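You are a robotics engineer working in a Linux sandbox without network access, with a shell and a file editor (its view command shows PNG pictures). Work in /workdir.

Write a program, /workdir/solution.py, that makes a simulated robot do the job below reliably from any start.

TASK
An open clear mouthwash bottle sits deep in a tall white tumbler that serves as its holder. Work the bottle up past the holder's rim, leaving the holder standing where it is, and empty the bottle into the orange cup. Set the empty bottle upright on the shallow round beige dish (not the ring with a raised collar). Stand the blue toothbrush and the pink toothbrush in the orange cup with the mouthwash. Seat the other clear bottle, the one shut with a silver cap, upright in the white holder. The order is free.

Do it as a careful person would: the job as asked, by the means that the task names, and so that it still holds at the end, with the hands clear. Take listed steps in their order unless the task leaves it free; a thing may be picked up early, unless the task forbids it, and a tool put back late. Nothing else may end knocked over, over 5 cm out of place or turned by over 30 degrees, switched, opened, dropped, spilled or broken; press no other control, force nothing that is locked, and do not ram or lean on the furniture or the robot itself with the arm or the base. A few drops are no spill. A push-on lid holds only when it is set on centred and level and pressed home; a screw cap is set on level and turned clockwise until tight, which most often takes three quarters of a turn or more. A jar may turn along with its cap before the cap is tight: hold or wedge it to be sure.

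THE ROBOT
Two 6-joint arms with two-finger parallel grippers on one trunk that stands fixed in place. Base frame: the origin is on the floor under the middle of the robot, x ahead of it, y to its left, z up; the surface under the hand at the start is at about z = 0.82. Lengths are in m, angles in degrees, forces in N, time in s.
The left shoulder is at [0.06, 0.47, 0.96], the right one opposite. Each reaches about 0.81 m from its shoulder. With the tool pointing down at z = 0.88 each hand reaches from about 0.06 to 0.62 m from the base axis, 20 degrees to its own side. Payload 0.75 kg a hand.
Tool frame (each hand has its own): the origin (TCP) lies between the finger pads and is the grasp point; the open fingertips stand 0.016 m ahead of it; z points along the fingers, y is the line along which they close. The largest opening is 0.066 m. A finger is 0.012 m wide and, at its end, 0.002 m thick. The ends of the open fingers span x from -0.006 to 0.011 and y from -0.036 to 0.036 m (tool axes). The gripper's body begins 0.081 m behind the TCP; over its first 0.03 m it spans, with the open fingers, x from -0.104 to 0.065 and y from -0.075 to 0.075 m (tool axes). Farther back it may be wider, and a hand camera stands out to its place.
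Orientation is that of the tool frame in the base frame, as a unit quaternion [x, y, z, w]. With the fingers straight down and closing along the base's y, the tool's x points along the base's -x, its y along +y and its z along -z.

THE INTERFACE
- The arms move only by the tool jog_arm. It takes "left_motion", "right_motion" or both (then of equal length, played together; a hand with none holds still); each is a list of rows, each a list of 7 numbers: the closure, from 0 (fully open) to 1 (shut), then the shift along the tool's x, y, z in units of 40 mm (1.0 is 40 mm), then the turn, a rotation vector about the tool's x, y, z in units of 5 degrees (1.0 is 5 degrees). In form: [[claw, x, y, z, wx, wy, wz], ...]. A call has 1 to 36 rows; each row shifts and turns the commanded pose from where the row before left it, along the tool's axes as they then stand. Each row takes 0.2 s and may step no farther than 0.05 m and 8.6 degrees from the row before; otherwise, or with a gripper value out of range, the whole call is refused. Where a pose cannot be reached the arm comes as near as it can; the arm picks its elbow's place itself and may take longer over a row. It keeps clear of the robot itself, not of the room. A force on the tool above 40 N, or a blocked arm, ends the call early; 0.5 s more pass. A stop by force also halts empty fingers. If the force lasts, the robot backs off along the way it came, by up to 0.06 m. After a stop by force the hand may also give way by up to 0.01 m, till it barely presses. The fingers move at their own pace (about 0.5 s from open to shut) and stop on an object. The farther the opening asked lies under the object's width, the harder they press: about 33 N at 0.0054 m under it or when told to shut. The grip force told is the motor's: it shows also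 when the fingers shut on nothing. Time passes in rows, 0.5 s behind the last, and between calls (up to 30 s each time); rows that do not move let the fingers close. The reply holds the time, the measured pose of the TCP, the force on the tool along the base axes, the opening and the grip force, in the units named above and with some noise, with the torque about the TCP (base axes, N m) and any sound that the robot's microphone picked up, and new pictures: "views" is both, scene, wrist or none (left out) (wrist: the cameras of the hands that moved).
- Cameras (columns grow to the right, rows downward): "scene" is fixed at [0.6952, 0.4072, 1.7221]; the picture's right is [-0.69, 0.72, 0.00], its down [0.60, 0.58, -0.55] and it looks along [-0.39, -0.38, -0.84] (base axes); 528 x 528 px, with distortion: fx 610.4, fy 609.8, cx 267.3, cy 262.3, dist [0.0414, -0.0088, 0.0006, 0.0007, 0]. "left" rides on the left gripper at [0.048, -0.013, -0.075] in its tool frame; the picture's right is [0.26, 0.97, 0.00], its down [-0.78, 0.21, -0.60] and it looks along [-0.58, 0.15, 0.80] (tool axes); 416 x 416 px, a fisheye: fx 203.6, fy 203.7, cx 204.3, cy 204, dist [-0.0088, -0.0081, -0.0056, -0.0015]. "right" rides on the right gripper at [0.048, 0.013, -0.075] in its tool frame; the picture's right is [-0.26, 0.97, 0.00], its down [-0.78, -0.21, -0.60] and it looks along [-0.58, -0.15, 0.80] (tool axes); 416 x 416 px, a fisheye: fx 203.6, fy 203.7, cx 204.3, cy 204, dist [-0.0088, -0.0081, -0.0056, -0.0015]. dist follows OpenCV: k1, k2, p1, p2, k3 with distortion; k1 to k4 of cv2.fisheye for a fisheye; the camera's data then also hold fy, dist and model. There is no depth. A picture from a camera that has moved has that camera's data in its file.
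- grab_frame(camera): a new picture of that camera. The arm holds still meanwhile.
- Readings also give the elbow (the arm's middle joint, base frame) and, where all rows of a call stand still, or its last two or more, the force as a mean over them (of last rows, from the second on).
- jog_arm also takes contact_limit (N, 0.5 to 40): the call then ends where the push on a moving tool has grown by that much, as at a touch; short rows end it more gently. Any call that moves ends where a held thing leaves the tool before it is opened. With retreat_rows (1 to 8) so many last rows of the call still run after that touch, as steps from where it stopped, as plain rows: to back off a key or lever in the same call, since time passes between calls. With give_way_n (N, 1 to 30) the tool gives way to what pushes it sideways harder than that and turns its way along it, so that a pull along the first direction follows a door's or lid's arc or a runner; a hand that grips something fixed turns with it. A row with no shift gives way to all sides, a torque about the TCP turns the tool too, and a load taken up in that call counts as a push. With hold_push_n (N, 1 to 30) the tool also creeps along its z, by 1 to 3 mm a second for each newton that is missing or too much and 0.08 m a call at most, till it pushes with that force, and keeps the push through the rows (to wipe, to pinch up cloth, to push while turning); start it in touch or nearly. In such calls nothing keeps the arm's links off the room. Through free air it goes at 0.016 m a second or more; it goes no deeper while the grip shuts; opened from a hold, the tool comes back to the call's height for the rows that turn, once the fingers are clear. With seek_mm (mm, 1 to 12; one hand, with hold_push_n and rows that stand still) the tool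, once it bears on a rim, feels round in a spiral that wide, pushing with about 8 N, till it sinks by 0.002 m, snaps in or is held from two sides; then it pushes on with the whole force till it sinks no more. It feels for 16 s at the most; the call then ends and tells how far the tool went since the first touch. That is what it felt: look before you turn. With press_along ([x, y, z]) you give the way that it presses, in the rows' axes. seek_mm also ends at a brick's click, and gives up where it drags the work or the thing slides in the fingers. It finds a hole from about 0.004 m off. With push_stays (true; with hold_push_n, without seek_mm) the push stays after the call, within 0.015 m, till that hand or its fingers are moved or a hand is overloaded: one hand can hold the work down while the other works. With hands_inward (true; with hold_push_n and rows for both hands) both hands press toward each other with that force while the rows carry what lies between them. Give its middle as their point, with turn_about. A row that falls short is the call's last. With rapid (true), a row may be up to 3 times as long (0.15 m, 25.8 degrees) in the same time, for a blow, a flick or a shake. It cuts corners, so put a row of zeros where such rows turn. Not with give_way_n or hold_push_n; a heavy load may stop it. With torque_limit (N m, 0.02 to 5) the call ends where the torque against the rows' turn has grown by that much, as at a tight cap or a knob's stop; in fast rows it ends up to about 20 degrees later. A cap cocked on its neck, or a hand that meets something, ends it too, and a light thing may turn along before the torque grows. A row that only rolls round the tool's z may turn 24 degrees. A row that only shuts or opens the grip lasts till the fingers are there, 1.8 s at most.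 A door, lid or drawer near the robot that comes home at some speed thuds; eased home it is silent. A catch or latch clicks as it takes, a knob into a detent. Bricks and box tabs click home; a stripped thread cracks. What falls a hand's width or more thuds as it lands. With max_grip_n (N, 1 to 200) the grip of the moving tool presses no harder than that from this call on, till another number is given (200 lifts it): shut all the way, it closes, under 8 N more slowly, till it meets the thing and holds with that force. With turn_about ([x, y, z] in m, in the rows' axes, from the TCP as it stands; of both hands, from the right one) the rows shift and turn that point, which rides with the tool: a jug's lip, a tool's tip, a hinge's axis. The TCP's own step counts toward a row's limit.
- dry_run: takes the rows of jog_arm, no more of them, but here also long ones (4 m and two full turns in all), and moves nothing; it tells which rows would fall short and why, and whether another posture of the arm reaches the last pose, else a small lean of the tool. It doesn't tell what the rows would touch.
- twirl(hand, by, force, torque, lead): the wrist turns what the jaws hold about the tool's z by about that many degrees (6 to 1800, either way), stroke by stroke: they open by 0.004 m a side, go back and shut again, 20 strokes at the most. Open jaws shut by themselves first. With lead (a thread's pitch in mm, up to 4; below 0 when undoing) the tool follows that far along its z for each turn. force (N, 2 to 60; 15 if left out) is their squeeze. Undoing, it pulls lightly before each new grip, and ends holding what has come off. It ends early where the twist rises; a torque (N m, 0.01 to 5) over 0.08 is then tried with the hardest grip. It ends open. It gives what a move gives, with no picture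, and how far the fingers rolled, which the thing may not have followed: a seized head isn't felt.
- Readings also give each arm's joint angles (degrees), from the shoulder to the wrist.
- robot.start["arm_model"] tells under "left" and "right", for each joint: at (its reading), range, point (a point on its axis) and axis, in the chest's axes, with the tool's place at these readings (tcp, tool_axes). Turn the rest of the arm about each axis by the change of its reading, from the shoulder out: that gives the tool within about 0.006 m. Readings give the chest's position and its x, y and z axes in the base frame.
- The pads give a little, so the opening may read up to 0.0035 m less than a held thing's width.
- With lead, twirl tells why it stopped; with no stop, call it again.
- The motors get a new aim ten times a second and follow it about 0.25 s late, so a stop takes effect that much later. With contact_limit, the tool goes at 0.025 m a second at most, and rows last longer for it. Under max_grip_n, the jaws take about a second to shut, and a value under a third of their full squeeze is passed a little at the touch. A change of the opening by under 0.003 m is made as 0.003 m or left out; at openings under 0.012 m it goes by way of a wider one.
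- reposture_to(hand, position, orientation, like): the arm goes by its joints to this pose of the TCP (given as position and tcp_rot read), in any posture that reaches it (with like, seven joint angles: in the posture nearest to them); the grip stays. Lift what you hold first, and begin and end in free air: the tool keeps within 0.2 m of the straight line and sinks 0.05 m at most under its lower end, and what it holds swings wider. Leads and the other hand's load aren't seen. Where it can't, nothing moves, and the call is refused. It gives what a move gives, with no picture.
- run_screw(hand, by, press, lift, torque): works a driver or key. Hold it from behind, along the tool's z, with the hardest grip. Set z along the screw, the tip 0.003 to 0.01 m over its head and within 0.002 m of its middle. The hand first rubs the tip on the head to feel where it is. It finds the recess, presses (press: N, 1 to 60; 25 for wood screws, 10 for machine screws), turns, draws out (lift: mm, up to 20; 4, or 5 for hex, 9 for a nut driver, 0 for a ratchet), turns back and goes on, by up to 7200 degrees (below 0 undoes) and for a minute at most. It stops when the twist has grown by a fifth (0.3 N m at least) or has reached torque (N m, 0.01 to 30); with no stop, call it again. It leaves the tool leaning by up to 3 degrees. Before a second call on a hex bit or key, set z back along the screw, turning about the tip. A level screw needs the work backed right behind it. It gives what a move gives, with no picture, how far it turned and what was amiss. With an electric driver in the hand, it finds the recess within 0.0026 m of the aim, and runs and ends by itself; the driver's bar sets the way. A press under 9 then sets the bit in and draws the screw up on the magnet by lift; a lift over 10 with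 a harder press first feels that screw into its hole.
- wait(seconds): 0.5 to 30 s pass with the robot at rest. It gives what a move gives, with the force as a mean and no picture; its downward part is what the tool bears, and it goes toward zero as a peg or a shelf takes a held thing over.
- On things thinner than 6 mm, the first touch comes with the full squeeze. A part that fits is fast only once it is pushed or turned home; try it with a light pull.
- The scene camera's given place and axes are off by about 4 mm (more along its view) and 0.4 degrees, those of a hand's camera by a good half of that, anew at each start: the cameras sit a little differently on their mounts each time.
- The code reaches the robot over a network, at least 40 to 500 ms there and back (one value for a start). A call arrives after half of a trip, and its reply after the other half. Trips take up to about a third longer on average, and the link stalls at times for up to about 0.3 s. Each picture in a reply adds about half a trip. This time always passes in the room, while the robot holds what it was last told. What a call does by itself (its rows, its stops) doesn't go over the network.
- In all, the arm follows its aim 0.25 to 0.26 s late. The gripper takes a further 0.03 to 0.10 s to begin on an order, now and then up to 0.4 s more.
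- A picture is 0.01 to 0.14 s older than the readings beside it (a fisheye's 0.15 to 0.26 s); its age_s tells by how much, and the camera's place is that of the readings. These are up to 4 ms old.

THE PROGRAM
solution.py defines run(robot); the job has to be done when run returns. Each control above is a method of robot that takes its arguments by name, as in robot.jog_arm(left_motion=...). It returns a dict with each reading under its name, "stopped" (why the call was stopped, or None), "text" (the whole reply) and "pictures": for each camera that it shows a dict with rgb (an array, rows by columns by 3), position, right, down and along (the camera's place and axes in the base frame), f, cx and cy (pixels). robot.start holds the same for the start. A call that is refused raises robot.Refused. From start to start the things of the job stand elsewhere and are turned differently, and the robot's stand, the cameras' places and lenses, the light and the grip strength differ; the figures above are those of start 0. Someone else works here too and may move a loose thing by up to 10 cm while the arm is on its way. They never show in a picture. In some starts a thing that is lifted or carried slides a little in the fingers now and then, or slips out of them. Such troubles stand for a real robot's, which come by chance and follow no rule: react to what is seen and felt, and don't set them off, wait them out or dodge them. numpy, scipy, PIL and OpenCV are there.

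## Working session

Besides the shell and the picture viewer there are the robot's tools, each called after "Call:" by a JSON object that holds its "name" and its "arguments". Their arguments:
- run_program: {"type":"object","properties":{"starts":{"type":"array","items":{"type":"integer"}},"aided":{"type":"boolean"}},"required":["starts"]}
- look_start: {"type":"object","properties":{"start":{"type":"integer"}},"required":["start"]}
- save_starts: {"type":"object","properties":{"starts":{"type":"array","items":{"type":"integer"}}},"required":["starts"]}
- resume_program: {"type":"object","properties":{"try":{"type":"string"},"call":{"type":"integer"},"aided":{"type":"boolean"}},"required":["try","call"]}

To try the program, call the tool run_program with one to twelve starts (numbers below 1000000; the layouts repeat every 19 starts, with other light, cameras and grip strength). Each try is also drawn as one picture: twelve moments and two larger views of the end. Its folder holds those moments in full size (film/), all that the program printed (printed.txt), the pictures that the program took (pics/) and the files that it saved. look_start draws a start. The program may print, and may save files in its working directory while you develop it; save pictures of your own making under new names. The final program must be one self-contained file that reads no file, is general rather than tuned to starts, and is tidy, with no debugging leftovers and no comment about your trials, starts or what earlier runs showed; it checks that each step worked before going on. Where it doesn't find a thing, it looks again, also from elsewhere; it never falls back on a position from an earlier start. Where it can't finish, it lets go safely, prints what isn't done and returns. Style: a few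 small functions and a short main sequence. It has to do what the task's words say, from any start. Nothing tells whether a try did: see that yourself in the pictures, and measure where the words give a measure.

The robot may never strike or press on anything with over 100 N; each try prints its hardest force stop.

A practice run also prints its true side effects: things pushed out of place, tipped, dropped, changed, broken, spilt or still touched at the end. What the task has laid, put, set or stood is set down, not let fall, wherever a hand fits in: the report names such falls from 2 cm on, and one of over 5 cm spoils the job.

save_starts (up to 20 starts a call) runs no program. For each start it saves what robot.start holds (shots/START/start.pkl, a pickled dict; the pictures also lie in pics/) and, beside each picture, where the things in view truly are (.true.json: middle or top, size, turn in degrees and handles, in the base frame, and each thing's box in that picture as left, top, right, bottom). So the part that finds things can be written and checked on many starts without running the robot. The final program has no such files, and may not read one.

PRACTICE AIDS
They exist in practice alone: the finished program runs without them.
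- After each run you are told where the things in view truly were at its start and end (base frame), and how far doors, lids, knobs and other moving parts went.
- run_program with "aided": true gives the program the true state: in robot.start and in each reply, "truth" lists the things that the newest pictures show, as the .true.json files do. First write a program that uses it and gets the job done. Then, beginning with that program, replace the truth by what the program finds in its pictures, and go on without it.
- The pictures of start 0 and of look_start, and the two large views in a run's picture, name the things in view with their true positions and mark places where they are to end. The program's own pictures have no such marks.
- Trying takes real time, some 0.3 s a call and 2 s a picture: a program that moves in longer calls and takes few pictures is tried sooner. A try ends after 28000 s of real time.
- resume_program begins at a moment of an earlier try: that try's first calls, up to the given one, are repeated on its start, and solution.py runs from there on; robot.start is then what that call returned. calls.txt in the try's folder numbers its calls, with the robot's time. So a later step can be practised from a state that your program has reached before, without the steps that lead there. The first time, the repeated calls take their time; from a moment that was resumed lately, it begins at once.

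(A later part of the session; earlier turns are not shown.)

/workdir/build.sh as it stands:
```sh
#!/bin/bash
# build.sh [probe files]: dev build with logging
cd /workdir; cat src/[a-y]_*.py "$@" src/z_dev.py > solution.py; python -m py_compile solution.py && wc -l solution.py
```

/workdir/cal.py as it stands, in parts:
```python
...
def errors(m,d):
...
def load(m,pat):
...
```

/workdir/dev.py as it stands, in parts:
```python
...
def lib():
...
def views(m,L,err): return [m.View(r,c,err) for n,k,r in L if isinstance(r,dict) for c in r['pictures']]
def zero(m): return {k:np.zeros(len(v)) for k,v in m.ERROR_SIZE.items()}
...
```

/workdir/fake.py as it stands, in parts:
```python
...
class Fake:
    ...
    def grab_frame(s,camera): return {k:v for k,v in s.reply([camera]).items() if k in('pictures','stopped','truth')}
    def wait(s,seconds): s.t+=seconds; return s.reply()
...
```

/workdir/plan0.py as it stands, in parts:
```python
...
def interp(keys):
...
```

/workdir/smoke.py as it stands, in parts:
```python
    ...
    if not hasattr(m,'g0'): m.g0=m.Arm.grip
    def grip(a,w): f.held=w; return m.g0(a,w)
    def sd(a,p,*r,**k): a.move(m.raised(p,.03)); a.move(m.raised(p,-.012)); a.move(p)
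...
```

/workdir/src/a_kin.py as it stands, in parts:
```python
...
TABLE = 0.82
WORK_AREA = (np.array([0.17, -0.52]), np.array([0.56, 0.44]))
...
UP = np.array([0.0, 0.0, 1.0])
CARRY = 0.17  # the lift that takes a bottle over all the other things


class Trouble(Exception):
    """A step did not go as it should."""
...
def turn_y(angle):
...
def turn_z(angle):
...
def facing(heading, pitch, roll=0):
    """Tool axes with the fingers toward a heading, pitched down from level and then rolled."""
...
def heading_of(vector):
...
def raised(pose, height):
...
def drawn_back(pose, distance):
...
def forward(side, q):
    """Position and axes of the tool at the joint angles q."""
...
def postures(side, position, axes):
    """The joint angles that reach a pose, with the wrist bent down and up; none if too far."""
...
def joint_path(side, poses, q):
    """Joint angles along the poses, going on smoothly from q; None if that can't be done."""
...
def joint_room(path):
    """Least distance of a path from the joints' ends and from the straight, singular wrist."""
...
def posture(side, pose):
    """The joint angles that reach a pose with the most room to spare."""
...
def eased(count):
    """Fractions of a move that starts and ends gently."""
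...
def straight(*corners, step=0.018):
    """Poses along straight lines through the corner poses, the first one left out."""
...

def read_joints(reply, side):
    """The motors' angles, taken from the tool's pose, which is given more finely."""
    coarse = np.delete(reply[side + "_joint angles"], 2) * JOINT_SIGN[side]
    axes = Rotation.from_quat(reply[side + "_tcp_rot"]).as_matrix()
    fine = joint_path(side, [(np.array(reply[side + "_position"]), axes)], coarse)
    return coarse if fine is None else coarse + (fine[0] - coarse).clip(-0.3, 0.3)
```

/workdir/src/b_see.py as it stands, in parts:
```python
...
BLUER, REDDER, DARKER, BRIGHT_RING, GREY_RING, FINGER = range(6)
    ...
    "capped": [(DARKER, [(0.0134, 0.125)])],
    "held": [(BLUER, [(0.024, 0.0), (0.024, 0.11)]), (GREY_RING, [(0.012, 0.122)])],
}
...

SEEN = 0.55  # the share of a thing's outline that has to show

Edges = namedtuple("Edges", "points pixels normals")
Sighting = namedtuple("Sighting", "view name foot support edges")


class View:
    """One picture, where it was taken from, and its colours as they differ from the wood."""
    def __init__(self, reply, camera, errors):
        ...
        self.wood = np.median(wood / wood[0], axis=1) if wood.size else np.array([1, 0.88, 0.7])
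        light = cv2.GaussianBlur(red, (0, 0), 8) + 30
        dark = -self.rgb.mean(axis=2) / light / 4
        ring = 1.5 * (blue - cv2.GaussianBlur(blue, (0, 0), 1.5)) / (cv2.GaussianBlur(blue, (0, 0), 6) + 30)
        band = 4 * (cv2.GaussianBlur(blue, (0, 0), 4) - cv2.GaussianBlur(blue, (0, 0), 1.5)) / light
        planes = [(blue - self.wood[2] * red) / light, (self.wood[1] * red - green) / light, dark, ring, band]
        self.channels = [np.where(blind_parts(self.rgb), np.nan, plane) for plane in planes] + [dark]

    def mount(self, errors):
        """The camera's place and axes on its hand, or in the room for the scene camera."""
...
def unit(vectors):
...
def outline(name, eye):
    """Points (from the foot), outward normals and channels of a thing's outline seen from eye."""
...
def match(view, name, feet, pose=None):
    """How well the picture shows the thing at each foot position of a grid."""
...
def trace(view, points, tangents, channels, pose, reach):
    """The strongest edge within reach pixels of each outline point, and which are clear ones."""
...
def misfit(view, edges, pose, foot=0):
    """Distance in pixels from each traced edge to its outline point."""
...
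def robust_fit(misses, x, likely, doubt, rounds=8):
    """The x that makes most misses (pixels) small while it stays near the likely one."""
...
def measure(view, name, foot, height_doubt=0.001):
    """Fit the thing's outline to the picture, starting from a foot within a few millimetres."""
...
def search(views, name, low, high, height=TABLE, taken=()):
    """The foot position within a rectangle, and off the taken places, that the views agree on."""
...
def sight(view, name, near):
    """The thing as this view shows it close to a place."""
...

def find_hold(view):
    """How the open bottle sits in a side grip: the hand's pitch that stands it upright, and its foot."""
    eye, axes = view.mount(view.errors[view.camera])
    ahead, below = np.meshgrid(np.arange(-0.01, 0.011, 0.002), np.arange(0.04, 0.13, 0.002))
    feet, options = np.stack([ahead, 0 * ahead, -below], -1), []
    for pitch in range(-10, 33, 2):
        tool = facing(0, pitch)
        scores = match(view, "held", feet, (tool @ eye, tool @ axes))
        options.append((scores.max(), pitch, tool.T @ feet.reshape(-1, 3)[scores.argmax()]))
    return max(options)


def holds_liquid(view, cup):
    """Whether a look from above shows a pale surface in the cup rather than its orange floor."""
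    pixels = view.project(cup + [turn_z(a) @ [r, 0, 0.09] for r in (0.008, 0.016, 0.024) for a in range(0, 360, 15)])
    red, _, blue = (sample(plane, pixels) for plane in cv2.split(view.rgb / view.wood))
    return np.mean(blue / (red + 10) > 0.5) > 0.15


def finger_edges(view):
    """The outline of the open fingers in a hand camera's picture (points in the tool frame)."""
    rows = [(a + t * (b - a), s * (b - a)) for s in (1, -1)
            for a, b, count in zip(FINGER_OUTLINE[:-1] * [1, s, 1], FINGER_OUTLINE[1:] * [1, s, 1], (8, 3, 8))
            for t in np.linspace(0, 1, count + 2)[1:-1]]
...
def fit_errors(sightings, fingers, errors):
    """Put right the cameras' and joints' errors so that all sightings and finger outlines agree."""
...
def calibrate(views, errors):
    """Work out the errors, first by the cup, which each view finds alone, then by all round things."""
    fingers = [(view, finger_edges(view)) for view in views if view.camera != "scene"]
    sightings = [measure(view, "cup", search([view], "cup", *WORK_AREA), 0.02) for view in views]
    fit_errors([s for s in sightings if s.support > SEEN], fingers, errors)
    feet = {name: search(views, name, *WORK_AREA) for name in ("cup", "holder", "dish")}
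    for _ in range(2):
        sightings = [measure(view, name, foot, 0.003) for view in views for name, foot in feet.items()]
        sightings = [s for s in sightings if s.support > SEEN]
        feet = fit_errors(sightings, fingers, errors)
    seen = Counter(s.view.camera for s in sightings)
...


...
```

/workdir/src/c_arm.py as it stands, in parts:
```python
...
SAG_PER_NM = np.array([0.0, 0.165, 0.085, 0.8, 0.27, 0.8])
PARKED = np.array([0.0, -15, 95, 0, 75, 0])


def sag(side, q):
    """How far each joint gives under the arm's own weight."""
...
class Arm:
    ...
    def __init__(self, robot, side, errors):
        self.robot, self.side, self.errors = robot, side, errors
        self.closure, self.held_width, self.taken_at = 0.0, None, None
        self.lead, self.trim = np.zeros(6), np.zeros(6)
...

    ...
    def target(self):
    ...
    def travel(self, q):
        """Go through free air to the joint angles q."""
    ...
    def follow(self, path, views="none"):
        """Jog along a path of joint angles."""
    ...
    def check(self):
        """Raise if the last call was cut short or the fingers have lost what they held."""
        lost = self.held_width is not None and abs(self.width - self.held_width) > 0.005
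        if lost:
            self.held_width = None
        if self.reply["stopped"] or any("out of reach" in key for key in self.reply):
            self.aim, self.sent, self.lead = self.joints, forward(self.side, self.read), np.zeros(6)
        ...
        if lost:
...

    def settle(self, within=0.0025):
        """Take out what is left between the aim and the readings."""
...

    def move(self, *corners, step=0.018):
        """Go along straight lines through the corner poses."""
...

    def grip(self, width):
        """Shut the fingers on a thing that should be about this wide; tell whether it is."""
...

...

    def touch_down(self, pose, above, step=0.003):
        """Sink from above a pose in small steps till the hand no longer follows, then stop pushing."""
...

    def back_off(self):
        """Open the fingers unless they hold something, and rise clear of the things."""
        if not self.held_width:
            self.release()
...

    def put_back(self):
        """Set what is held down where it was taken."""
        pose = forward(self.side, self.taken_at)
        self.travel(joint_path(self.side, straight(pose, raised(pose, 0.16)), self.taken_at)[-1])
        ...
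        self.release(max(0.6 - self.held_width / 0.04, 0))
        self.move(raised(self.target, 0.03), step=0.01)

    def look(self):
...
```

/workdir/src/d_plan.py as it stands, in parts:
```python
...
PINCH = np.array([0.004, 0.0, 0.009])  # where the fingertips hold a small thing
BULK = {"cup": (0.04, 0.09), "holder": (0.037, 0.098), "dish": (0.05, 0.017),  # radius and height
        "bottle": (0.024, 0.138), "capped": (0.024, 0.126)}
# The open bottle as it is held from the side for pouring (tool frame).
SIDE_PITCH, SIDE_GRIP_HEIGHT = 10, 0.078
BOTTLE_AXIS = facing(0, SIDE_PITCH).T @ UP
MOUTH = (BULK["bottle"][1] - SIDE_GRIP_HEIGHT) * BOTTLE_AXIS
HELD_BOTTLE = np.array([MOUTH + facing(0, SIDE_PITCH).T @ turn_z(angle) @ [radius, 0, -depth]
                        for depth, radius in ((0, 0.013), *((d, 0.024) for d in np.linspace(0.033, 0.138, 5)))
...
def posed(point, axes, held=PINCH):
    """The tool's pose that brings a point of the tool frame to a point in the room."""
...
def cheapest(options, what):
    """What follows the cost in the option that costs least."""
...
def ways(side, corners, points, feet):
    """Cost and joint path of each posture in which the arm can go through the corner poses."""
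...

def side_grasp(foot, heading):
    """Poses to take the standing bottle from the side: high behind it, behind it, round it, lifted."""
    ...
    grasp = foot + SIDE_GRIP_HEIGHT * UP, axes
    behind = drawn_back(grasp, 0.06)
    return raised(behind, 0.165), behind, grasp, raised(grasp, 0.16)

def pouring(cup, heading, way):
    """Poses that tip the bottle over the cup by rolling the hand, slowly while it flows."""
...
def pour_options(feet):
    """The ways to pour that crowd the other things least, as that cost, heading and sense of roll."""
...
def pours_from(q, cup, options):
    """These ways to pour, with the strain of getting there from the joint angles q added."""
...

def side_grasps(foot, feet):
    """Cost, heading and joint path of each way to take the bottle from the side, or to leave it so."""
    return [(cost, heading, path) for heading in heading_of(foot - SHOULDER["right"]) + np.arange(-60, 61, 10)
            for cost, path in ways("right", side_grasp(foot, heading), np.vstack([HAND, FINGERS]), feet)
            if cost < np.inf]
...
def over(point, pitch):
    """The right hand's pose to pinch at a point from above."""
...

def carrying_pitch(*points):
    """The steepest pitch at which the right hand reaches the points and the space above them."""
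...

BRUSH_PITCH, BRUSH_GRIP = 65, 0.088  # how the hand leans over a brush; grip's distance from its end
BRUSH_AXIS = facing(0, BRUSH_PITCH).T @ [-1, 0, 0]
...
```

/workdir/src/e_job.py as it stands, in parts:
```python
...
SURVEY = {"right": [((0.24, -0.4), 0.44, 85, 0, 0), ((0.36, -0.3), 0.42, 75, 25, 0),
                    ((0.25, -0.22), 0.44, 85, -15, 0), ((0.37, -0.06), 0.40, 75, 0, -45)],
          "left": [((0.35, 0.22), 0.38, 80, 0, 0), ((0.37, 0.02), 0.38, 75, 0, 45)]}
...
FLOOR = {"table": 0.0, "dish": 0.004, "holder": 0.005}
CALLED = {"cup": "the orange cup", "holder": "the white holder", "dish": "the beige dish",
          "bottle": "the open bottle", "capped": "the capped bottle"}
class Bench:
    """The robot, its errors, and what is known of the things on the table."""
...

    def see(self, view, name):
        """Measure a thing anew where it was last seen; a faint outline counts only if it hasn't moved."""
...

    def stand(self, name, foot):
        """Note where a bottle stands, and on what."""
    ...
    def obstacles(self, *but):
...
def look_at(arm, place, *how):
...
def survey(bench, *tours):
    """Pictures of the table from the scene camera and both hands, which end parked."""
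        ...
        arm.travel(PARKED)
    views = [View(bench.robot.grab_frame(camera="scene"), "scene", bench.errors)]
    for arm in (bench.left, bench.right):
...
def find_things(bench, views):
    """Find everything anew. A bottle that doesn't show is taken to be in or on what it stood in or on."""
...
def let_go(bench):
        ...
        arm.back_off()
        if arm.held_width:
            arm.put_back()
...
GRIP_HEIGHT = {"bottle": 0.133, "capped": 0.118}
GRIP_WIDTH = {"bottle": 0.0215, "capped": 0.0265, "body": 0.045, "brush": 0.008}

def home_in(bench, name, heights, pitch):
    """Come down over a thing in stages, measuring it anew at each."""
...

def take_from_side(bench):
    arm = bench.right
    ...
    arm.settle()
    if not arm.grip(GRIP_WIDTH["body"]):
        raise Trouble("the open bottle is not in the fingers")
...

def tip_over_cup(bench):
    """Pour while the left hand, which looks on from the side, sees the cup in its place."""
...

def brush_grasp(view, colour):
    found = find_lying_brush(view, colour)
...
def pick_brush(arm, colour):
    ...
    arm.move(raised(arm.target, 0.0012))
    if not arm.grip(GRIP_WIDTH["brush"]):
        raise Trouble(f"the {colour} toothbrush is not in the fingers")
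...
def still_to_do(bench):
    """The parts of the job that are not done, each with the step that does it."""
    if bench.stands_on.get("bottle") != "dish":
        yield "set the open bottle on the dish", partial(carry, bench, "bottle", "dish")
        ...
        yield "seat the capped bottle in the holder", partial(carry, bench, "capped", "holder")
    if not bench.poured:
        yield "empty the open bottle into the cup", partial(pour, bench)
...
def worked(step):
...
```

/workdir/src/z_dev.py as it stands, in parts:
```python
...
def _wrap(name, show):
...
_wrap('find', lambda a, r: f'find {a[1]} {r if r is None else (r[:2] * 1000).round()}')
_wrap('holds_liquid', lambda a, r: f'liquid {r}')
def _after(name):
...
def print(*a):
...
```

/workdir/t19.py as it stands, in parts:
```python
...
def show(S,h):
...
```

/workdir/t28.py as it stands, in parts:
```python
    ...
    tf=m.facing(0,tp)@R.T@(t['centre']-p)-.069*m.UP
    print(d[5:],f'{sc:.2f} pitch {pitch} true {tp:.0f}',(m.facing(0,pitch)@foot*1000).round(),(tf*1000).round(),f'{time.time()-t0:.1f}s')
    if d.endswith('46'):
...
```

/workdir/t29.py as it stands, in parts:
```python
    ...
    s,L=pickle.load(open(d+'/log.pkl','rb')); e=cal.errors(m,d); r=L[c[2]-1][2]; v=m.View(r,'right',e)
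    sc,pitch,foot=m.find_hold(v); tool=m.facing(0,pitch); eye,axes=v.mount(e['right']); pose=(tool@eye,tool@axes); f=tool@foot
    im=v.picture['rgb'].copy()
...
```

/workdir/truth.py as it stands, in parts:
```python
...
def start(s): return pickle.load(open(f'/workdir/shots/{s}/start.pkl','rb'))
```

View /workdir/v/a.png

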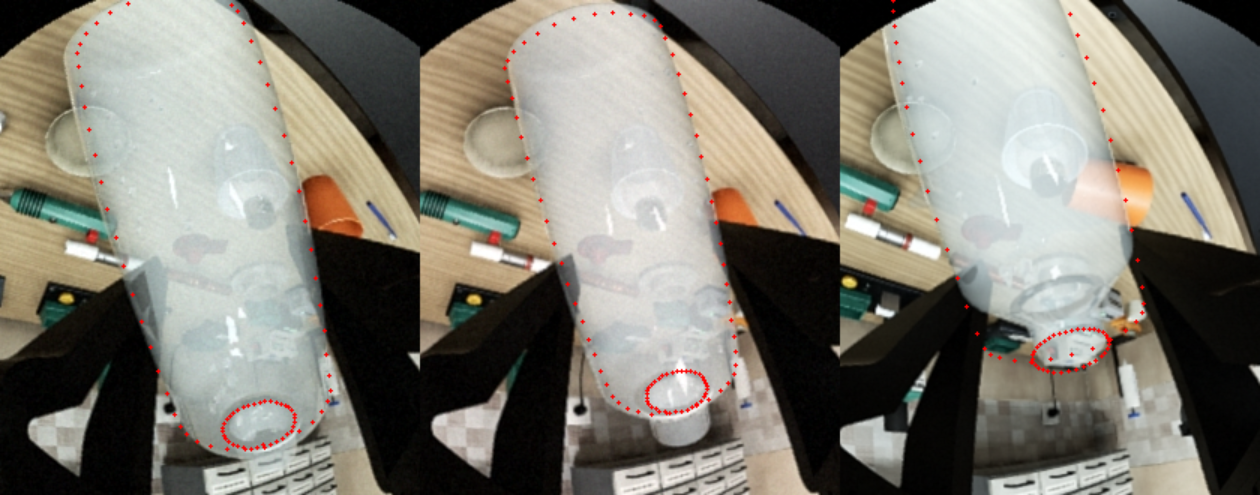

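```bash
cd /workdir && python - <<'E'
import re
def sub(f,a,b,n=1):
    s=open(f).read(); assert s.count(a)>=1,(f,a); open(f,'w').write(s.replace(a,b))
f='src/b_see.py'
sub(f,'''        band = 4 * (cv2.GaussianBlur(blue, (0, 0), 4) - cv2.GaussianBlur(blue, (0, 0), 1.5)) / light
''','''        band = 1.5 * cv2.GaussianBlur(cv2.morphologyEx(blue, cv2.MORPH_BLACKHAT, np.ones((9, 9))), (0, 0), 1.2) / light
''')
s=open(f).read()
a=s.index('def find_hold'); b=s.index('def holds_liquid')
s=s[:a]+'''def find_hold(view):
    """How the open bottle sits in a side grip; None if it doesn't show."""
    eye, axes = view.mount(view.errors[view.camera])

    def from_foot(x):
        tool = turn_y(x[3]) @ turn_z(x[4]) @ turn_y(90)
        tool = Rotation.from_euler("xy", [x[4], 90 + x[3]], degrees=True).as_matrix() if 0 else turn_z(-90) @ turn_y(x[4]) @ turn_z(90) @ facing(0, x[3])
        return tool @ eye - x[:3], tool @ axes

    ahead, below = np.meshgrid(np.arange(-0.01, 0.011, 0.002), np.arange(0.05, 0.13, 0.002))
    feet, pitches = np.stack([ahead, 0 * ahead, -below], -1), range(-8, 33, 3)
    scores = np.array([match(view, "held", feet, from_foot(np.r_[0, 0, 0, pitch, 0])) for pitch in pitches])
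    k, i, j = np.unravel_index(scores.argmax(), scores.shape)
    x = first = np.r_[feet[i, j], pitches[k], 0]
    for reach in (10, 6, 3):
        pose = from_foot(x)
        points, normals, channels = outline("held", pose[0])
        edges = trace(view, points, -unit(np.cross(points - pose[0], normals)), channels, pose, reach)
        x = robust_fit(lambda y: misfit(view, edges, from_foot(y)), x, first, [0.005, 0.003, 0.005, 5, 2])
    return (np.abs(misfit(view, edges, from_foot(x))) < 1.5).sum() / len(points), x[3], facing(0, x[3]).T @ x[:3], x


'''+s[b:]
open(f,'w').write(s)
sub(f,'"held": [(BLUER, [(0.024, 0.0), (0.024, 0.11)]), (GREY_RING, [(0.012, 0.122)])]','"held": [(BLUER, [(0.022, 0.0), (0.024, 0.003), (0.024, 0.105)]), (GREY_RING, [(0.012, 0.122)])]')
E
sed -i 's/sc,pitch,foot=m.find_hold(v)/sc,pitch,foot,X=m.find_hold(v)/; s/pitch {pitch} /pitch {pitch:.0f} roll {X[4]:.0f} /' t28.py t29.py; python t28.py; python t29.py
```

```text
011_start28 0.59 pitch 14 roll 0 true 13 [ -7.  -0. -77.] [-10.   4. -80.] 0.2s
011_start30 0.58 pitch 15 roll 0 true 14 [  1.  -0. -88.] [ -1.   7. -89.] 0.2s
011_start31 0.35 pitch 20 roll -0 true 10 [ -6.  -0. -76.] [ -1.   1. -78.] 0.2s
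011_start32 0.63 pitch 11 roll -0 true 10 [  1.  -0. -78.] [  1.   0. -76.] 0.2s
011_start34 0.72 pitch 10 roll -0 true 10 [  2.  -1. -75.] [  1.   3. -75.] 0.2s
011_start35 0.61 pitch 11 roll -1 true 10 [  0.  -1. -75.] [ -1.   4. -75.] 0.2s
014_start29 0.63 pitch 13 roll 0 true 14 [  1.  -0. -79.] [ -1.  -3. -79.] 0.2s
014_start36 0.38 pitch 27 roll 1 true 17 [  0.   1. -76.] [  6.  -6. -80.] 0.2s
014_start37 0.32 pitch 20 roll -1 true 10 [ -6.  -0. -75.] [ -3.   1. -79.] 0.2s
014_start38 0.73 pitch 10 roll -0 true 10 [  1.  -1. -74.] [  3.  -1. -71.] 0.2s
014_start39 0.76 pitch 11 roll 0 true 11 [ -2.  -0. -74.] [ -1.  -2. -74.] 0.2s
014_start40 0.63 pitch 10 roll -0 true 9 [  3.   0. -78.] [ -1.  -2. -80.] 0.2s
014_start41 0.74 pitch 10 roll 0 true 10 [ -1.  -1. -76.] [  1.   1. -73.] 0.2s
014_start42 0.61 pitch 17 roll 0 true 15 [  1.  -1. -90.] [  2.  -2. -87.] 0.2s
014_start43 0.72 pitch 10 roll 0 true 10 [  0.  -1. -75.] [  1.  -2. -75.] 0.2s
014_start45 0.32 pitch 27 roll -1 true 11 [  9.   1. -91.] [   1.    1. -121.] 0.2s
014_start46 0.41 pitch -4 roll -1 true 10 [ -2.  -2. -61.] [ -0.   2. -76.] 0.2s
no bottle [np.float64(0.28), np.float64(0.27), np.float64(0.27), np.float64(0.3), np.float64(0.27), np.float64(0.3)]
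```

View /workdir/v/a.png

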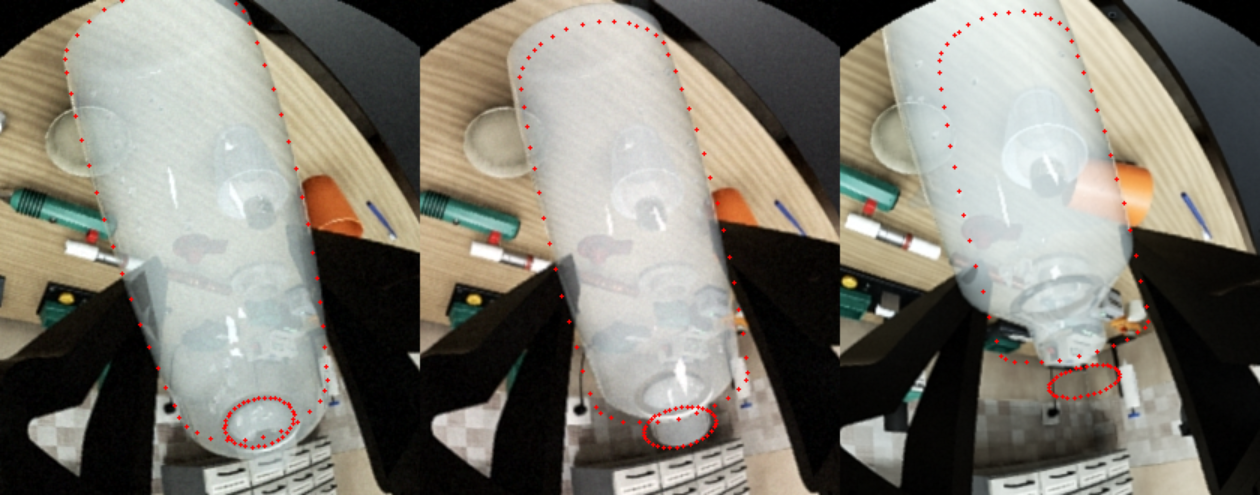

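```bash
cd /workdir && python - <<'E'
f='src/b_see.py'
s=open(f).read()
a=s.index('def find_hold'); b=s.index('def holds_liquid')
s=s[:a]+'''def find_hold(view):
    """How the open bottle sits in a side grip, fitted from several first guesses; None if unseen."""
    eye, axes = view.mount(view.errors[view.camera])

    def from_foot(x):
        """The camera as seen from the bottle, given the bottle's foot and the hand's pitch."""
        return facing(0, x[3]) @ eye - x[:3], facing(0, x[3]) @ axes

    fits = []
    for pitch, top in itertools.product(range(-2, 27, 4), (0.06, 0.08, 0.1)):
        ahead, below = np.meshgrid(np.arange(-0.008, 0.009, 0.002), top + np.arange(0, 0.027, 0.002))
        feet = np.stack([ahead, 0 * ahead, -below], -1)
        scores = match(view, "held", feet, from_foot(np.r_[0, 0, 0, pitch]))
        x = first = np.r_[feet.reshape(-1, 3)[scores.argmax()], pitch]
        for reach in (12, 6, 3):
            points, normals, channels = outline("held", from_foot(x)[0])
            edges = trace(view, points, unit(np.cross(normals, points - from_foot(x)[0])), channels, from_foot(x), reach)
            x = robust_fit(lambda y: misfit(view, edges, from_foot(y)), x, first, [0.005, 0.002, 0.005, 5], rounds=4)
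        fits.append((np.sum(np.abs(misfit(view, edges, from_foot(x))) < 1.5) / len(points), *x))
    support, *foot, pitch = max(fits)
    return support, pitch, facing(0, pitch).T @ foot, np.zeros(5)


'''+s[b:]
open(f,'w').write(s)
E
python t28.py | sed 's/roll 0//'
```

```text
011_start28 0.61 pitch 14  true 13 [ -7.  -0. -76.] [-10.   4. -80.] 0.6s
011_start30 0.65 pitch 16  true 14 [  0.  -0. -89.] [ -1.   7. -89.] 0.6s
011_start31 0.67 pitch 10  true 10 [  2.  -0. -75.] [ -1.   1. -78.] 0.6s
011_start32 0.64 pitch 11  true 10 [  1.  -0. -78.] [  1.   0. -76.] 0.6s
011_start34 0.72 pitch 11  true 10 [  2.  -1. -75.] [  1.   3. -75.] 0.6s
011_start35 0.62 pitch 13  true 10 [  0.  -1. -76.] [ -1.   4. -75.] 0.6s
014_start29 0.62 pitch 12  true 14 [  1.  -0. -78.] [ -1.  -3. -79.] 0.6s
014_start36 0.68 pitch 18  true 17 [  6.  -0. -81.] [  6.  -6. -80.] 0.6s
014_start37 0.64 pitch 11  true 10 [  2.  -0. -75.] [ -3.   1. -79.] 0.7s
014_start38 0.77 pitch 11  true 10 [  1.  -1. -74.] [  3.  -1. -71.] 0.6s
014_start39 0.77 pitch 10  true 11 [ -2.  -0. -74.] [ -1.  -2. -74.] 0.6s
014_start40 0.65 pitch 10  true 9 [  2.   0. -79.] [ -1.  -2. -80.] 0.6s
014_start41 0.76 pitch 10  true 10 [ -0.  -1. -76.] [  1.   1. -73.] 0.6s
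014_start42 0.66 pitch 16  true 15 [  1.  -1. -89.] [  2.  -2. -87.] 0.6s
014_start43 0.74 pitch 10  true 10 [  1.  -1. -75.] [  1.  -2. -75.] 0.6s
014_start45 0.36 pitch 8  true 11 [   3.   -1. -102.] [   1.    1. -121.] 0.6s
014_start46 0.55 pitch 12  true 10 [ -0.  -1. -78.] [ -0.   2. -76.] 0.6s
no bottle [np.float64(0.33), np.float64(0.3), np.float64(0.3), np.float64(0.38), np.float64(0.32), np.float64(0.32)]
```

```bash
cd /workdir && cp -r src src_v3 && python - <<'E'
def sub(f,a,b,n=1):
    s=open(f).read(); assert s.count(a)>=1,(f,a); open(f,'w').write(s.replace(a,b))
def block(f,a,b,new):
    s=open(f).read(); i=s.index(a); j=s.index(b,i); open(f,'w').write(s[:i]+new+s[j:])
f='src/b_see.py'
sub(f,'return support, pitch, facing(0, pitch).T @ foot, np.zeros(5)','return Hold(pitch, facing(0, pitch).T @ foot) if support > 0.45 else None')
sub(f,'''Sighting = namedtuple("Sighting", "view name foot support edges")
''','''Sighting = namedtuple("Sighting", "view name foot support edges")
Hold = namedtuple("Hold", "pitch foot")  # the hand's pitch with the bottle upright; its foot in the tool frame
''')
f='src/c_arm.py'
sub(f,'self.closure, self.held_width, self.taken_at = 0.0, None, None','self.closure, self.held, self.dropped = 0.0, None, set()')
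sub(f,'''PARKED = np.array([0.0, -15, 95, 0, 75, 0])
''','''PARKED = np.array([0.0, -15, 95, 0, 75, 0])

Held = namedtuple("Held", "name width taken_at")
''')
sub(f,'''        lost = self.held_width is not None and abs(self.width - self.held_width) > 0.005
        if lost:
            self.held_width = None
''','''        lost = self.held and abs(self.width - self.held.width) > 0.005
        if lost:
            self.dropped.add(self.held.name)
            self.held = None
''')
block(f,'    def grip(','    def touch_down','''    def grip(self, name, width):
        """Shut the fingers on a thing that should be about this wide; tell whether it is."""
        self.closure = 1.0
        self.follow([self.aim] * 2)
        if abs(self.width - width) < 0.003:
            self.held = Held(name, self.width, self.aim)
            self.dropped.discard(name)
        return self.held is not None

    def release(self, closure=0.0):
        self.closure, self.held = closure, None
        self.follow([self.aim] * 2)

''')
sub(f,'if not self.held_width:','if not self.held:')
block(f,'        pose = forward(self.side, self.taken_at)','        self.move(raised(self.target, 0.03), step=0.01)','''        _, width, q = self.held
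        pose = forward(self.side, q)
        self.travel(joint_path(self.side, straight(pose, raised(pose, 0.16)), q)[-1])
        self.touch_down(pose, 0.02)
        self.release(max(0.6 - width / 0.04, 0))
''')
f='src/d_plan.py'
block(f,'SIDE_PITCH, SIDE_GRIP_HEIGHT','HELD_BOTTLE','''SIDE_PITCH = 10
BOTTLE_AXIS = facing(0, SIDE_PITCH).T @ UP
SIDE_HOLD = Hold(SIDE_PITCH, -0.078 * BOTTLE_AXIS)
MOUTH = SIDE_HOLD.foot + BULK["bottle"][1] * BOTTLE_AXIS
''')
block(f,'def side_grasp(','    behind =','''def side_grasp(foot, heading, hold=SIDE_HOLD):
    """Poses to take the standing bottle from the side: high behind it, behind it, round it, lifted."""
    grasp = posed(foot, facing(heading, hold.pitch), hold.foot)
''')
sub(f,'def side_grasps(foot, feet):','def side_grasps(foot, feet, hold=SIDE_HOLD):')
sub(f,'ways("right", side_grasp(foot, heading), np','ways("right", side_grasp(foot, heading, hold), np')
block(f,'def carrying_pitch','BRUSH_PITCH, BRUSH_GRIP','''def low_route(start, goal, feet):
    """Foot positions that keep a carried bottle as low as the other things allow, from start to goal."""
    t, routes = np.linspace(0, 1, 41)[:, None], []
    aside = turn_z(heading_of(goal - start)) @ [0, 1, 0]
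    for bow in np.arange(-0.15, 0.16, 0.03):
        route = start + t * (goal - start) + bow * np.sin(np.pi * t) * aside
        route[:, 2] = TABLE + np.where(route[:, 0] > 0.47, 0.07, 0.04)
        for name, foot in feet.items():
            gap = np.linalg.norm((route - foot)[:, :2], axis=1) - BULK[name][0] - BULK["bottle"][0]
            route[:, 2] = np.maximum(route[:, 2], foot[2] + BULK[name][1] + 0.022 - 3 * (gap - 0.015).clip(0))
        lengths = np.linalg.norm(np.diff(route, axis=0), axis=1)
        if route[:, 0].min() > min(0.22, start[0], goal[0]) - 0.001:
            routes.append((lengths @ (route[1:, 2] - TABLE) ** 2, route))
    return cheapest(routes, "carry the bottle")[0]


def carrying_pitch(points):
    """The steepest pitch at which the right hand reaches all these points."""
    for pitch in range(75, 40, -5):
        arms = [postures("right", *over(point, pitch))[:1] for point in points]
        if all(q and joint_room(q) > 10 and q[0][2] > 35 for q in arms):
            return pitch
    raise Trouble("the right arm can't reach there")


''')
sub('src/a_kin.py','CARRY = 0.17  # the lift that takes a bottle over all the other things\n','')
sub('src/a_kin.py','''def read_joints''','''def along(points, step):
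    """Points along a line of points, starting and ending gently, the first one left out."""
    lengths = np.r_[0, np.cumsum(np.linalg.norm(np.diff(points, axis=0), axis=1))]
    marks = lengths[-1] * eased(lengths[-1] / step)
    return np.column_stack([np.interp(marks, lengths, column) for column in np.transpose(points)])


def read_joints''')
f='src/c_arm.py'
block(f,'    def move(','    def grip','''    def run_through(self, poses):
        path = joint_path(self.side, poses, self.aim)
        if path is None or joint_room(path) < 0:
            raise Trouble(f"the {self.side} arm can't go that way")
        self.follow(path)

    def move(self, *corners, step=0.018):
        """Go along straight lines through the corner poses."""
        self.run_through(straight(self.target, *corners, step=step))

''')
f='src/e_job.py'
sub(f,'if arm.held_width:','if arm.held:')
block(f,'def home_in','def take_from_side','''def look_from(bench, pose, name):
    bench.right.move(pose, step=0.015)
    bench.right.settle(0.004)
    bench.see(bench.right.look(), name)


def take_by_top(bench, name, pitch):
    """Come down on a bottle in stages, measuring it or its holder anew at each, and grip its top."""
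    arm, in_holder = bench.right, bench.stands_on[name] == "holder"
    guide, height = ("holder", GRIP_HEIGHT[name] + FLOOR["holder"]) if in_holder else (name, GRIP_HEIGHT[name])
    arm.travel(posture("right", over(bench.foot(guide) + (height + 0.12) * UP, pitch)))
    for above in (0.12, 0.04):
        look_from(bench, over(bench.foot(guide) + (height + above) * UP, pitch), guide)
    grasp = over(bench.foot(guide) + height * UP, pitch)
    arm.move(raised(grasp, 0.025), grasp, step=0.01)
    arm.settle()
    if not arm.grip(name, GRIP_WIDTH[name]):  # the fingertips may have caught the shoulder
        arm.release(0.3)
        arm.move(raised(grasp, 0.003))
        if not arm.grip(name, GRIP_WIDTH[name]):
            raise Trouble(f"{CALLED[name]} is not in the fingers")
    arm.move(raised(grasp, 0.03), step=0.006)
    if in_holder:
        bench.see(arm.look(), "holder")
    return grasp[0] + grasp[1] @ PINCH


def carry(bench, name, place):
    """Stand a bottle on the dish or in the holder."""
    arm, top = bench.right, GRIP_HEIGHT[name] * UP
    if any(other != name and on == place for other, on in bench.stands_on.items()):
        raise Trouble(f"{CALLED[place]} is not free")
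    route = low_route(bench.foot(name), bench.foot(place), bench.obstacles(name))
    pitch = carrying_pitch([*(route + top), bench.foot(name) + top + 0.12 * UP, bench.foot(place) + top + 0.12 * UP])
    pinch = take_by_top(bench, name, pitch)
    route = low_route(pinch - top, bench.foot(place), bench.obstacles(name))
    arm.run_through([over(point, pitch) for point in along([pinch + 0.03 * UP, *(route + top)], 0.014)])
    look_from(bench, arm.target, place)
    goal = over(bench.foot(place) + top + FLOOR[place] * UP, pitch)
    arm.move(raised(goal, arm.target[0][2] - goal[0][2]))
    arm.touch_down(goal, 0.012)
    arm.release()
    bench.stand(name, bench.foot(place))
    arm.move(raised(arm.target, 0.03), raised(arm.target, 0.12), step=0.014)
    bench.see(arm.look(), name)


''')
sub(f,'arm.grip(GRIP_WIDTH["body"])','arm.grip("bottle", GRIP_WIDTH["body"])')
sub(f,'arm.grip(GRIP_WIDTH["brush"])','arm.grip(colour, GRIP_WIDTH["brush"])')
block(f,'def tip_over_cup','def brush_grasp','''def check_hold(arm):
    hold = find_hold(arm.look())
    if DEV_SKIP:
        return
    if hold is None or np.linalg.norm(hold.foot + facing(0, hold.pitch).T @ UP * BULK["bottle"][1] - MOUTH) > 0.011:
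        raise Trouble("the open bottle has slid in the fingers")


DEV_SKIP = True


def tip_over_cup(bench):
    """Pour while the left hand, which looks on from the side, sees the cup in its place."""
    arm, cup, feet = bench.right, bench.foot("cup"), bench.obstacles("bottle", "dish")
    poses = pouring(cup, *cheapest(pours_from(arm.aim, cup, pour_options(feet)), "pour"))
    check_hold(arm)
    arm.move(poses[0], step=0.015)
    seen = sight(bench.left.look(), "cup", cup)
    if seen.support < SEEN or np.linalg.norm(seen.foot - cup) > 0.012:
        raise Trouble("the orange cup is not where it should be")
    path = joint_path("right", poses, arm.aim)
    try:
        for k, part in enumerate(np.split(path, [16, 30, 42, 52])):
            if k < 3:  # nothing flows yet
                check_hold(arm)
            arm.follow(part)
            arm.settle(0.004)
        bench.robot.wait(seconds=3)
    finally:
        back = poses[np.abs(path - arm.aim).sum(axis=1).argmin()::-2]
        arm.run_through([raised(pose, min(0.003 * k, 0.03)) for k, pose in enumerate(back)])


def leave_on_dish(bench):
    """Set the bottle that is held from the side down on the dish, however it now sits in the fingers."""
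    arm = bench.right
    arm.travel(posture("right", over(bench.foot("dish") + [-0.15, 0.02, 0.28], 60)))
    view = arm.look()
    hold, above = (hold, 0.015) if (hold := find_hold(view)) else (SIDE_HOLD, 0.05)
    if not worked(partial(bench.see, view, "dish")):
        find_things(bench, survey(bench, SURVEY))
    bench.stand("bottle", bench.foot("dish"))
    options = side_grasps(bench.foot("bottle"), bench.obstacles("bottle", "dish"), hold)
    heading, path = cheapest(options, "set the bottle down")
    arm.travel(path[-1])
    arm.touch_down(side_grasp(bench.foot("bottle"), heading, hold)[2], above)
    arm.release()
    behind = drawn_back(arm.target, 0.06)
    arm.move(behind, raised(behind, 0.165 - (behind[0][2] - TABLE - 0.095).clip(0)), step=0.013)
    arm.travel(posture("right", over(bench.foot("bottle") + 0.23 * UP, 60)))
    bench.see(arm.look(), "bottle")


def pour(bench):
    """Empty the open bottle into the cup, leave it on the dish and look into the cup."""
    if bench.stands_on.get("bottle") == "holder":
        raise Trouble("the open bottle is still in the holder")
    bench.left.travel(posture("left", (bench.foot("cup") + [0, 0.33, 0.26], facing(-90, 55))))
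    take_from_side(bench)
    try:
        tip_over_cup(bench)
        bench.tipped = True
    finally:
        if bench.right.held:
            leave_on_dish(bench)
    bench.right.travel(PARKED)
    view = look_at(bench.left, bench.foot("cup"), 0.3, 90)
    bench.see(view, "cup")
    if not holds_liquid(view, bench.foot("cup")):
        raise Trouble("there is no mouthwash in the cup")
    bench.poured = True


''')
sub(f,'        bench.tipped = True\n','')
block(f,'    if bench.stands_on.get("bottle") != "dish":','    if not bench.poured','''    for name, place, what in (("bottle", "dish", "set the open bottle on the dish"),
                              ("capped", "holder", "seat the capped bottle in the holder")):
        if bench.stands_on.get(name) != place or name in bench.right.dropped:
            yield what, partial(carry, bench, name, place)
''')
sub('src/z_dev.py',"_wrap('holds_liquid'","_wrap('find_hold', lambda a, r: f'hold {r and (round(r.pitch), (facing(0, r.pitch) @ r.foot * 1000).round())}')\n_wrap('holds_liquid'")
sub('smoke.py','def grip(a,w): f.held=w; return m.g0(a,w)','def grip(a,n,w): f.held=w; return m.g0(a,n,w)\n    m.find_hold=lambda v:m.SIDE_HOLD')
E
./build.sh; time python smoke.py 0 1 2 3 4 5 6 7 8 9 10 11 12 13 14 15 16 17 18 2>&1 | tail -30; python - <<'E'
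import dev,numpy as np
m=dev.lib()
for n in range(19):
    T=dev.feet(n); f=dict(T); r1=m.low_route(T['holder'],T['dish'],f); f.pop('capped'); f['bottle']=T['dish']+.004*m.UP; r2=m.low_route(T['capped'],T['holder'],f)
    L=lambda r:np.linalg.norm(np.diff(r[:,:2],axis=0),axis=1)
    print(n,*[f'len {L(r).sum():.2f} high {L(r)[r[1:,2]>.89].sum():.2f} max {r[:,2].max()-.82:.2f} x {r[:,0].min():.2f}-{r[:,0].max():.2f} |' for r in (r1,r2)]) if n%3==1 else 0
E
```

```text
1225 solution.py
0 143; 1 143; 2 144; 3 143; 4 143; 5 143; 6 143; 7 143; 8 143; 9 143; 10 143; 11 143; 12 143; 13 143; 14 143; 15 143; 16 143; 17 143; 18 143; 1 len 0.11 high 0.09 max 0.12 x 0.32-0.42 | len 0.24 high 0.10 max 0.12 x 0.27-0.33 |
4 len 0.20 high 0.09 max 0.12 x 0.32-0.40 | len 0.10 high 0.09 max 0.12 x 0.28-0.32 |
7 len 0.14 high 0.09 max 0.12 x 0.32-0.43 | len 0.21 high 0.10 max 0.12 x 0.30-0.35 |
10 len 0.14 high 0.09 max 0.12 x 0.30-0.32 | len 0.39 high 0.10 max 0.12 x 0.24-0.40 |
13 len 0.11 high 0.09 max 0.12 x 0.35-0.37 | len 0.31 high 0.10 max 0.12 x 0.23-0.37 |
16 len 0.17 high 0.09 max 0.12 x 0.32-0.44 | len 0.19 high 0.10 max 0.12 x 0.26-0.32 |
real	2m7.323s
user	2m2.166s
sys	0m5.394s
```

```bash
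cd /workdir && python - <<'E'
def sub(f,a,b,n=1):
    s=open(f).read(); assert s.count(a)>=1,(f,a); open(f,'w').write(s.replace(a,b))
def block(f,a,b,new):
    s=open(f).read(); i=s.index(a); j=s.index(b,i); open(f,'w').write(s[:i]+new+s[j:])
f='src/b_see.py'
sub(f,'''        light = cv2.GaussianBlur(red, (0, 0), 8) + 30
''','''        self.washed_out = wood.size > 0 and np.median(wood[2]) > 235
        light = cv2.GaussianBlur(red, (0, 0), 8) + 30
''')
sub(f,'''        planes = [(blue - self.wood[2] * red) / light, (self.wood[1] * red - green) / light, dark, ring, band]
''','''        bluer = (blue - self.wood[2] * red) / light
        planes = [bluer, -bluer if self.washed_out else (self.wood[1] * red - green) / light, dark, ring, band]
''')
block(f,'    sightings = [measure(view, "cup", search([view], "cup", *WORK_AREA), 0.02)','    for _ in range(2):','''    cup = search(views, "cup", *WORK_AREA)[:2]
    sightings = [measure(view, "cup", search([view], "cup", cup - 0.055, cup + 0.055), 0.02) for view in views]
    fit_errors([s for s in sightings if s.support > SEEN], fingers, errors)
    feet = {name: search(views, name, *WORK_AREA) for name in ("cup", "holder", "dish", "capped")}
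''')
E
cat > t30.py <<'E'
import pickle,glob,numpy as np,dev,sys,cal
m=dev.lib()
for d in sys.argv[1:]:
    d='runs/'+d
    s,L=pickle.load(open(d+'/log.pkl','rb'))
    e=dev.zero(m); V=dev.views(m,L[:29],e)
    try: m.calibrate(V,e)
    except m.Trouble as t: print(t)
    print(d,[int(v.washed_out) for v in V],e['right'][6:],e['left'][6:])
    try: o=cal.errors(m,d); print('   old',o['right'][6:],o['left'][6:])
    except Exception: pass
    b=type('B',(),dict(stands_on={'bottle':'holder'},stand=m.Bench.stand,obstacles=m.Bench.obstacles))(); m.find_things(b,V)
    T=dev.feet(int(d.split('start')[1])); print('  ',{k:((b.feet[k]-T[k])[:2]*1000).round().tolist() for k in T})
    if d.endswith('33'):
        for v in V: print(v.camera,[(n[:3],round(float(x.support),2),(1000*(x.foot-f)[:2]).round().tolist()) for n,f in b.feet.items() if (x:=m.sight(v,n,f)).support>.4])
E
python t30.py 011_start33 014_start45 014_start36
```

```text
the pictures of the table don't agree
runs/011_start33 [0, 0, 0, 0, 0, 1, 1, 1, 1, 1, 1, 1] [ 0.05 -1.19  0.52 -0.06 -0.21 -2.75] [ 1.02 -0.92  0.99 -2.03 -0.19 -2.84]
   {'cup': [-1.0, 1.0], 'holder': [0.0, 0.0], 'dish': [-0.0, -1.0], 'capped': [1.0, 0.0]}
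scene [('cup', 1.0, [0.0, -0.0]), ('hol', 0.6, [-0.0, 0.0]), ('dis', 0.47, [-1.0, 0.0]), ('cap', 0.64, [-1.0, -1.0]), ('bot', 0.83, [-0.0, -0.0])]
left [('cup', 0.63, [-0.0, -1.0])]
left [('cup', 1.0, [1.0, 1.0]), ('hol', 0.63, [0.0, 1.0]), ('dis', 0.78, [-0.0, 0.0]), ('cap', 0.89, [0.0, 0.0]), ('bot', 0.76, [0.0, 1.0])]
left [('cup', 1.0, [-0.0, 0.0]), ('hol', 0.68, [0.0, -2.0]), ('dis', 0.68, [0.0, -0.0]), ('cap', 0.56, [-5.0, 27.0]), ('bot', 0.65, [-1.0, -1.0])]
left [('cup', 0.93, [-0.0, -0.0]), ('hol', 0.7, [-0.0, -0.0]), ('dis', 0.46, [1.0, -0.0]), ('cap', 0.78, [1.0, -3.0]), ('bot', 0.51, [-15.0, -19.0])]
right []
right [('cap', 0.5, [-5.0, 4.0])]
right [('dis', 0.51, [-3.0, 0.0]), ('cap', 0.64, [-2.0, -2.0])]
right [('cup', 0.74, [2.0, 1.0]), ('dis', 0.45, [5.0, 1.0]), ('cap', 0.42, [-0.0, -3.0])]
right [('cup', 0.92, [0.0, 0.0]), ('cap', 0.42, [3.0, -4.0])]
right [('cup', 0.49, [-0.0, 3.0]), ('cap', 0.92, [1.0, -0.0])]
right [('cup', 0.49, [6.0, 5.0])]
runs/014_start45 [0, 0, 0, 0, 0, 0, 0, 0, 0, 0, 0, 0] [-0.95 -0.46  0.65  2.46 -1.08  3.92] [-0.47 -0.31  0.27  0.54 -1.58  3.54]
   old [-0.95 -0.51  0.7   2.46 -1.09  3.87] [-0.49 -0.27  0.23  0.54 -1.57  3.46]
   {'cup': [2.0, 1.0], 'holder': [2.0, 1.0], 'dish': [0.0, 1.0], 'capped': [-1.0, 0.0]}
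runs/014_start36 [0, 0, 0, 0, 0, 0, 0, 0, 0, 0, 0, 0] [-0.35 -0.11 -0.23  2.    1.16 -0.4 ] [-1.52  0.05 -0.27  4.65  1.56  0.18]
   old [-0.34 -0.11 -0.23  2.    1.16 -0.37] [-1.52  0.04 -0.26  4.65  1.56  0.19]
   {'cup': [-5.0, 4.0], 'holder': [-4.0, 3.0], 'dish': [-5.0, 3.0], 'capped': [-4.0, 2.0]}
```

```bash
cd /workdir && python - <<'E'
def sub(f,a,b,n=1):
    s=open(f).read(); assert s.count(a)>=1,(f,a); open(f,'w').write(s.replace(a,b))
def block(f,a,b,new):
    s=open(f).read(); i=s.index(a); j=s.index(b,i); open(f,'w').write(s[:i]+new+s[j:])
f='src/b_see.py'
sub(f,'''        sightings = [s for s in sightings if s.support > SEEN]
        feet''','''        sightings = [s for s in sightings if s.support > (FAINT if s.view.washed_out else SEEN)]
        feet''')
sub(f,'SEEN = 0.55  # the share of a thing\'s outline that has to show','SEEN, FAINT = 0.55, 0.35  # the share of a thing\'s outline that has to show; the same where it is expected')
f='src/e_job.py'
block(f,'    def see(','    def stand(','''    def overview(self):
        return View(self.robot.grab_frame(camera="scene"), "scene", self.errors)

    def see(self, view, name):
        """Measure a thing anew where it was last seen; a faint outline counts only if it hasn't moved."""
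        before = self.foot(name)
        found = sight(view, name, before)
        if found.support > (FAINT if np.linalg.norm(found.foot - before) < 0.004 else SEEN):
            self.feet[name] = np.r_[found.foot[:2], before[2]]
        elif view.washed_out and view.camera != "scene":
            self.see(self.overview(), name)
        else:
            raise Trouble(f"{CALLED[name]} is not where it should be")

''')
sub(f,'views = [View(bench.robot.grab_frame(camera="scene"), "scene", bench.errors)]','views = [bench.overview()]')
sub(f,'''    hold = find_hold(arm.look())
    if DEV_SKIP:''','''    view = arm.look()
    hold = find_hold(view)
    if DEV_SKIP or view.washed_out:''')
E
python t30.py 011_start33 | head -3; ./build.sh; python smoke.py 3 14
```

```text
runs/011_start33 [0, 0, 0, 0, 0, 1, 1, 1, 1, 1, 1, 1] [ 0.07 -0.55  0.34  0.1  -0.54 -2.05] [ 1.11 -0.94  1.02 -2.01 -0.18 -2.68]
   old [ 0.07 -0.55  0.34  0.1  -0.54 -2.05] [ 1.11 -0.94  1.02 -2.01 -0.18 -2.68]
   {'cup': [-0.0, 2.0], 'holder': [1.0, 1.0], 'dish': [0.0, -0.0], 'capped': [1.0, 1.0]}
1235 solution.py
3 143; 14 143; 
```

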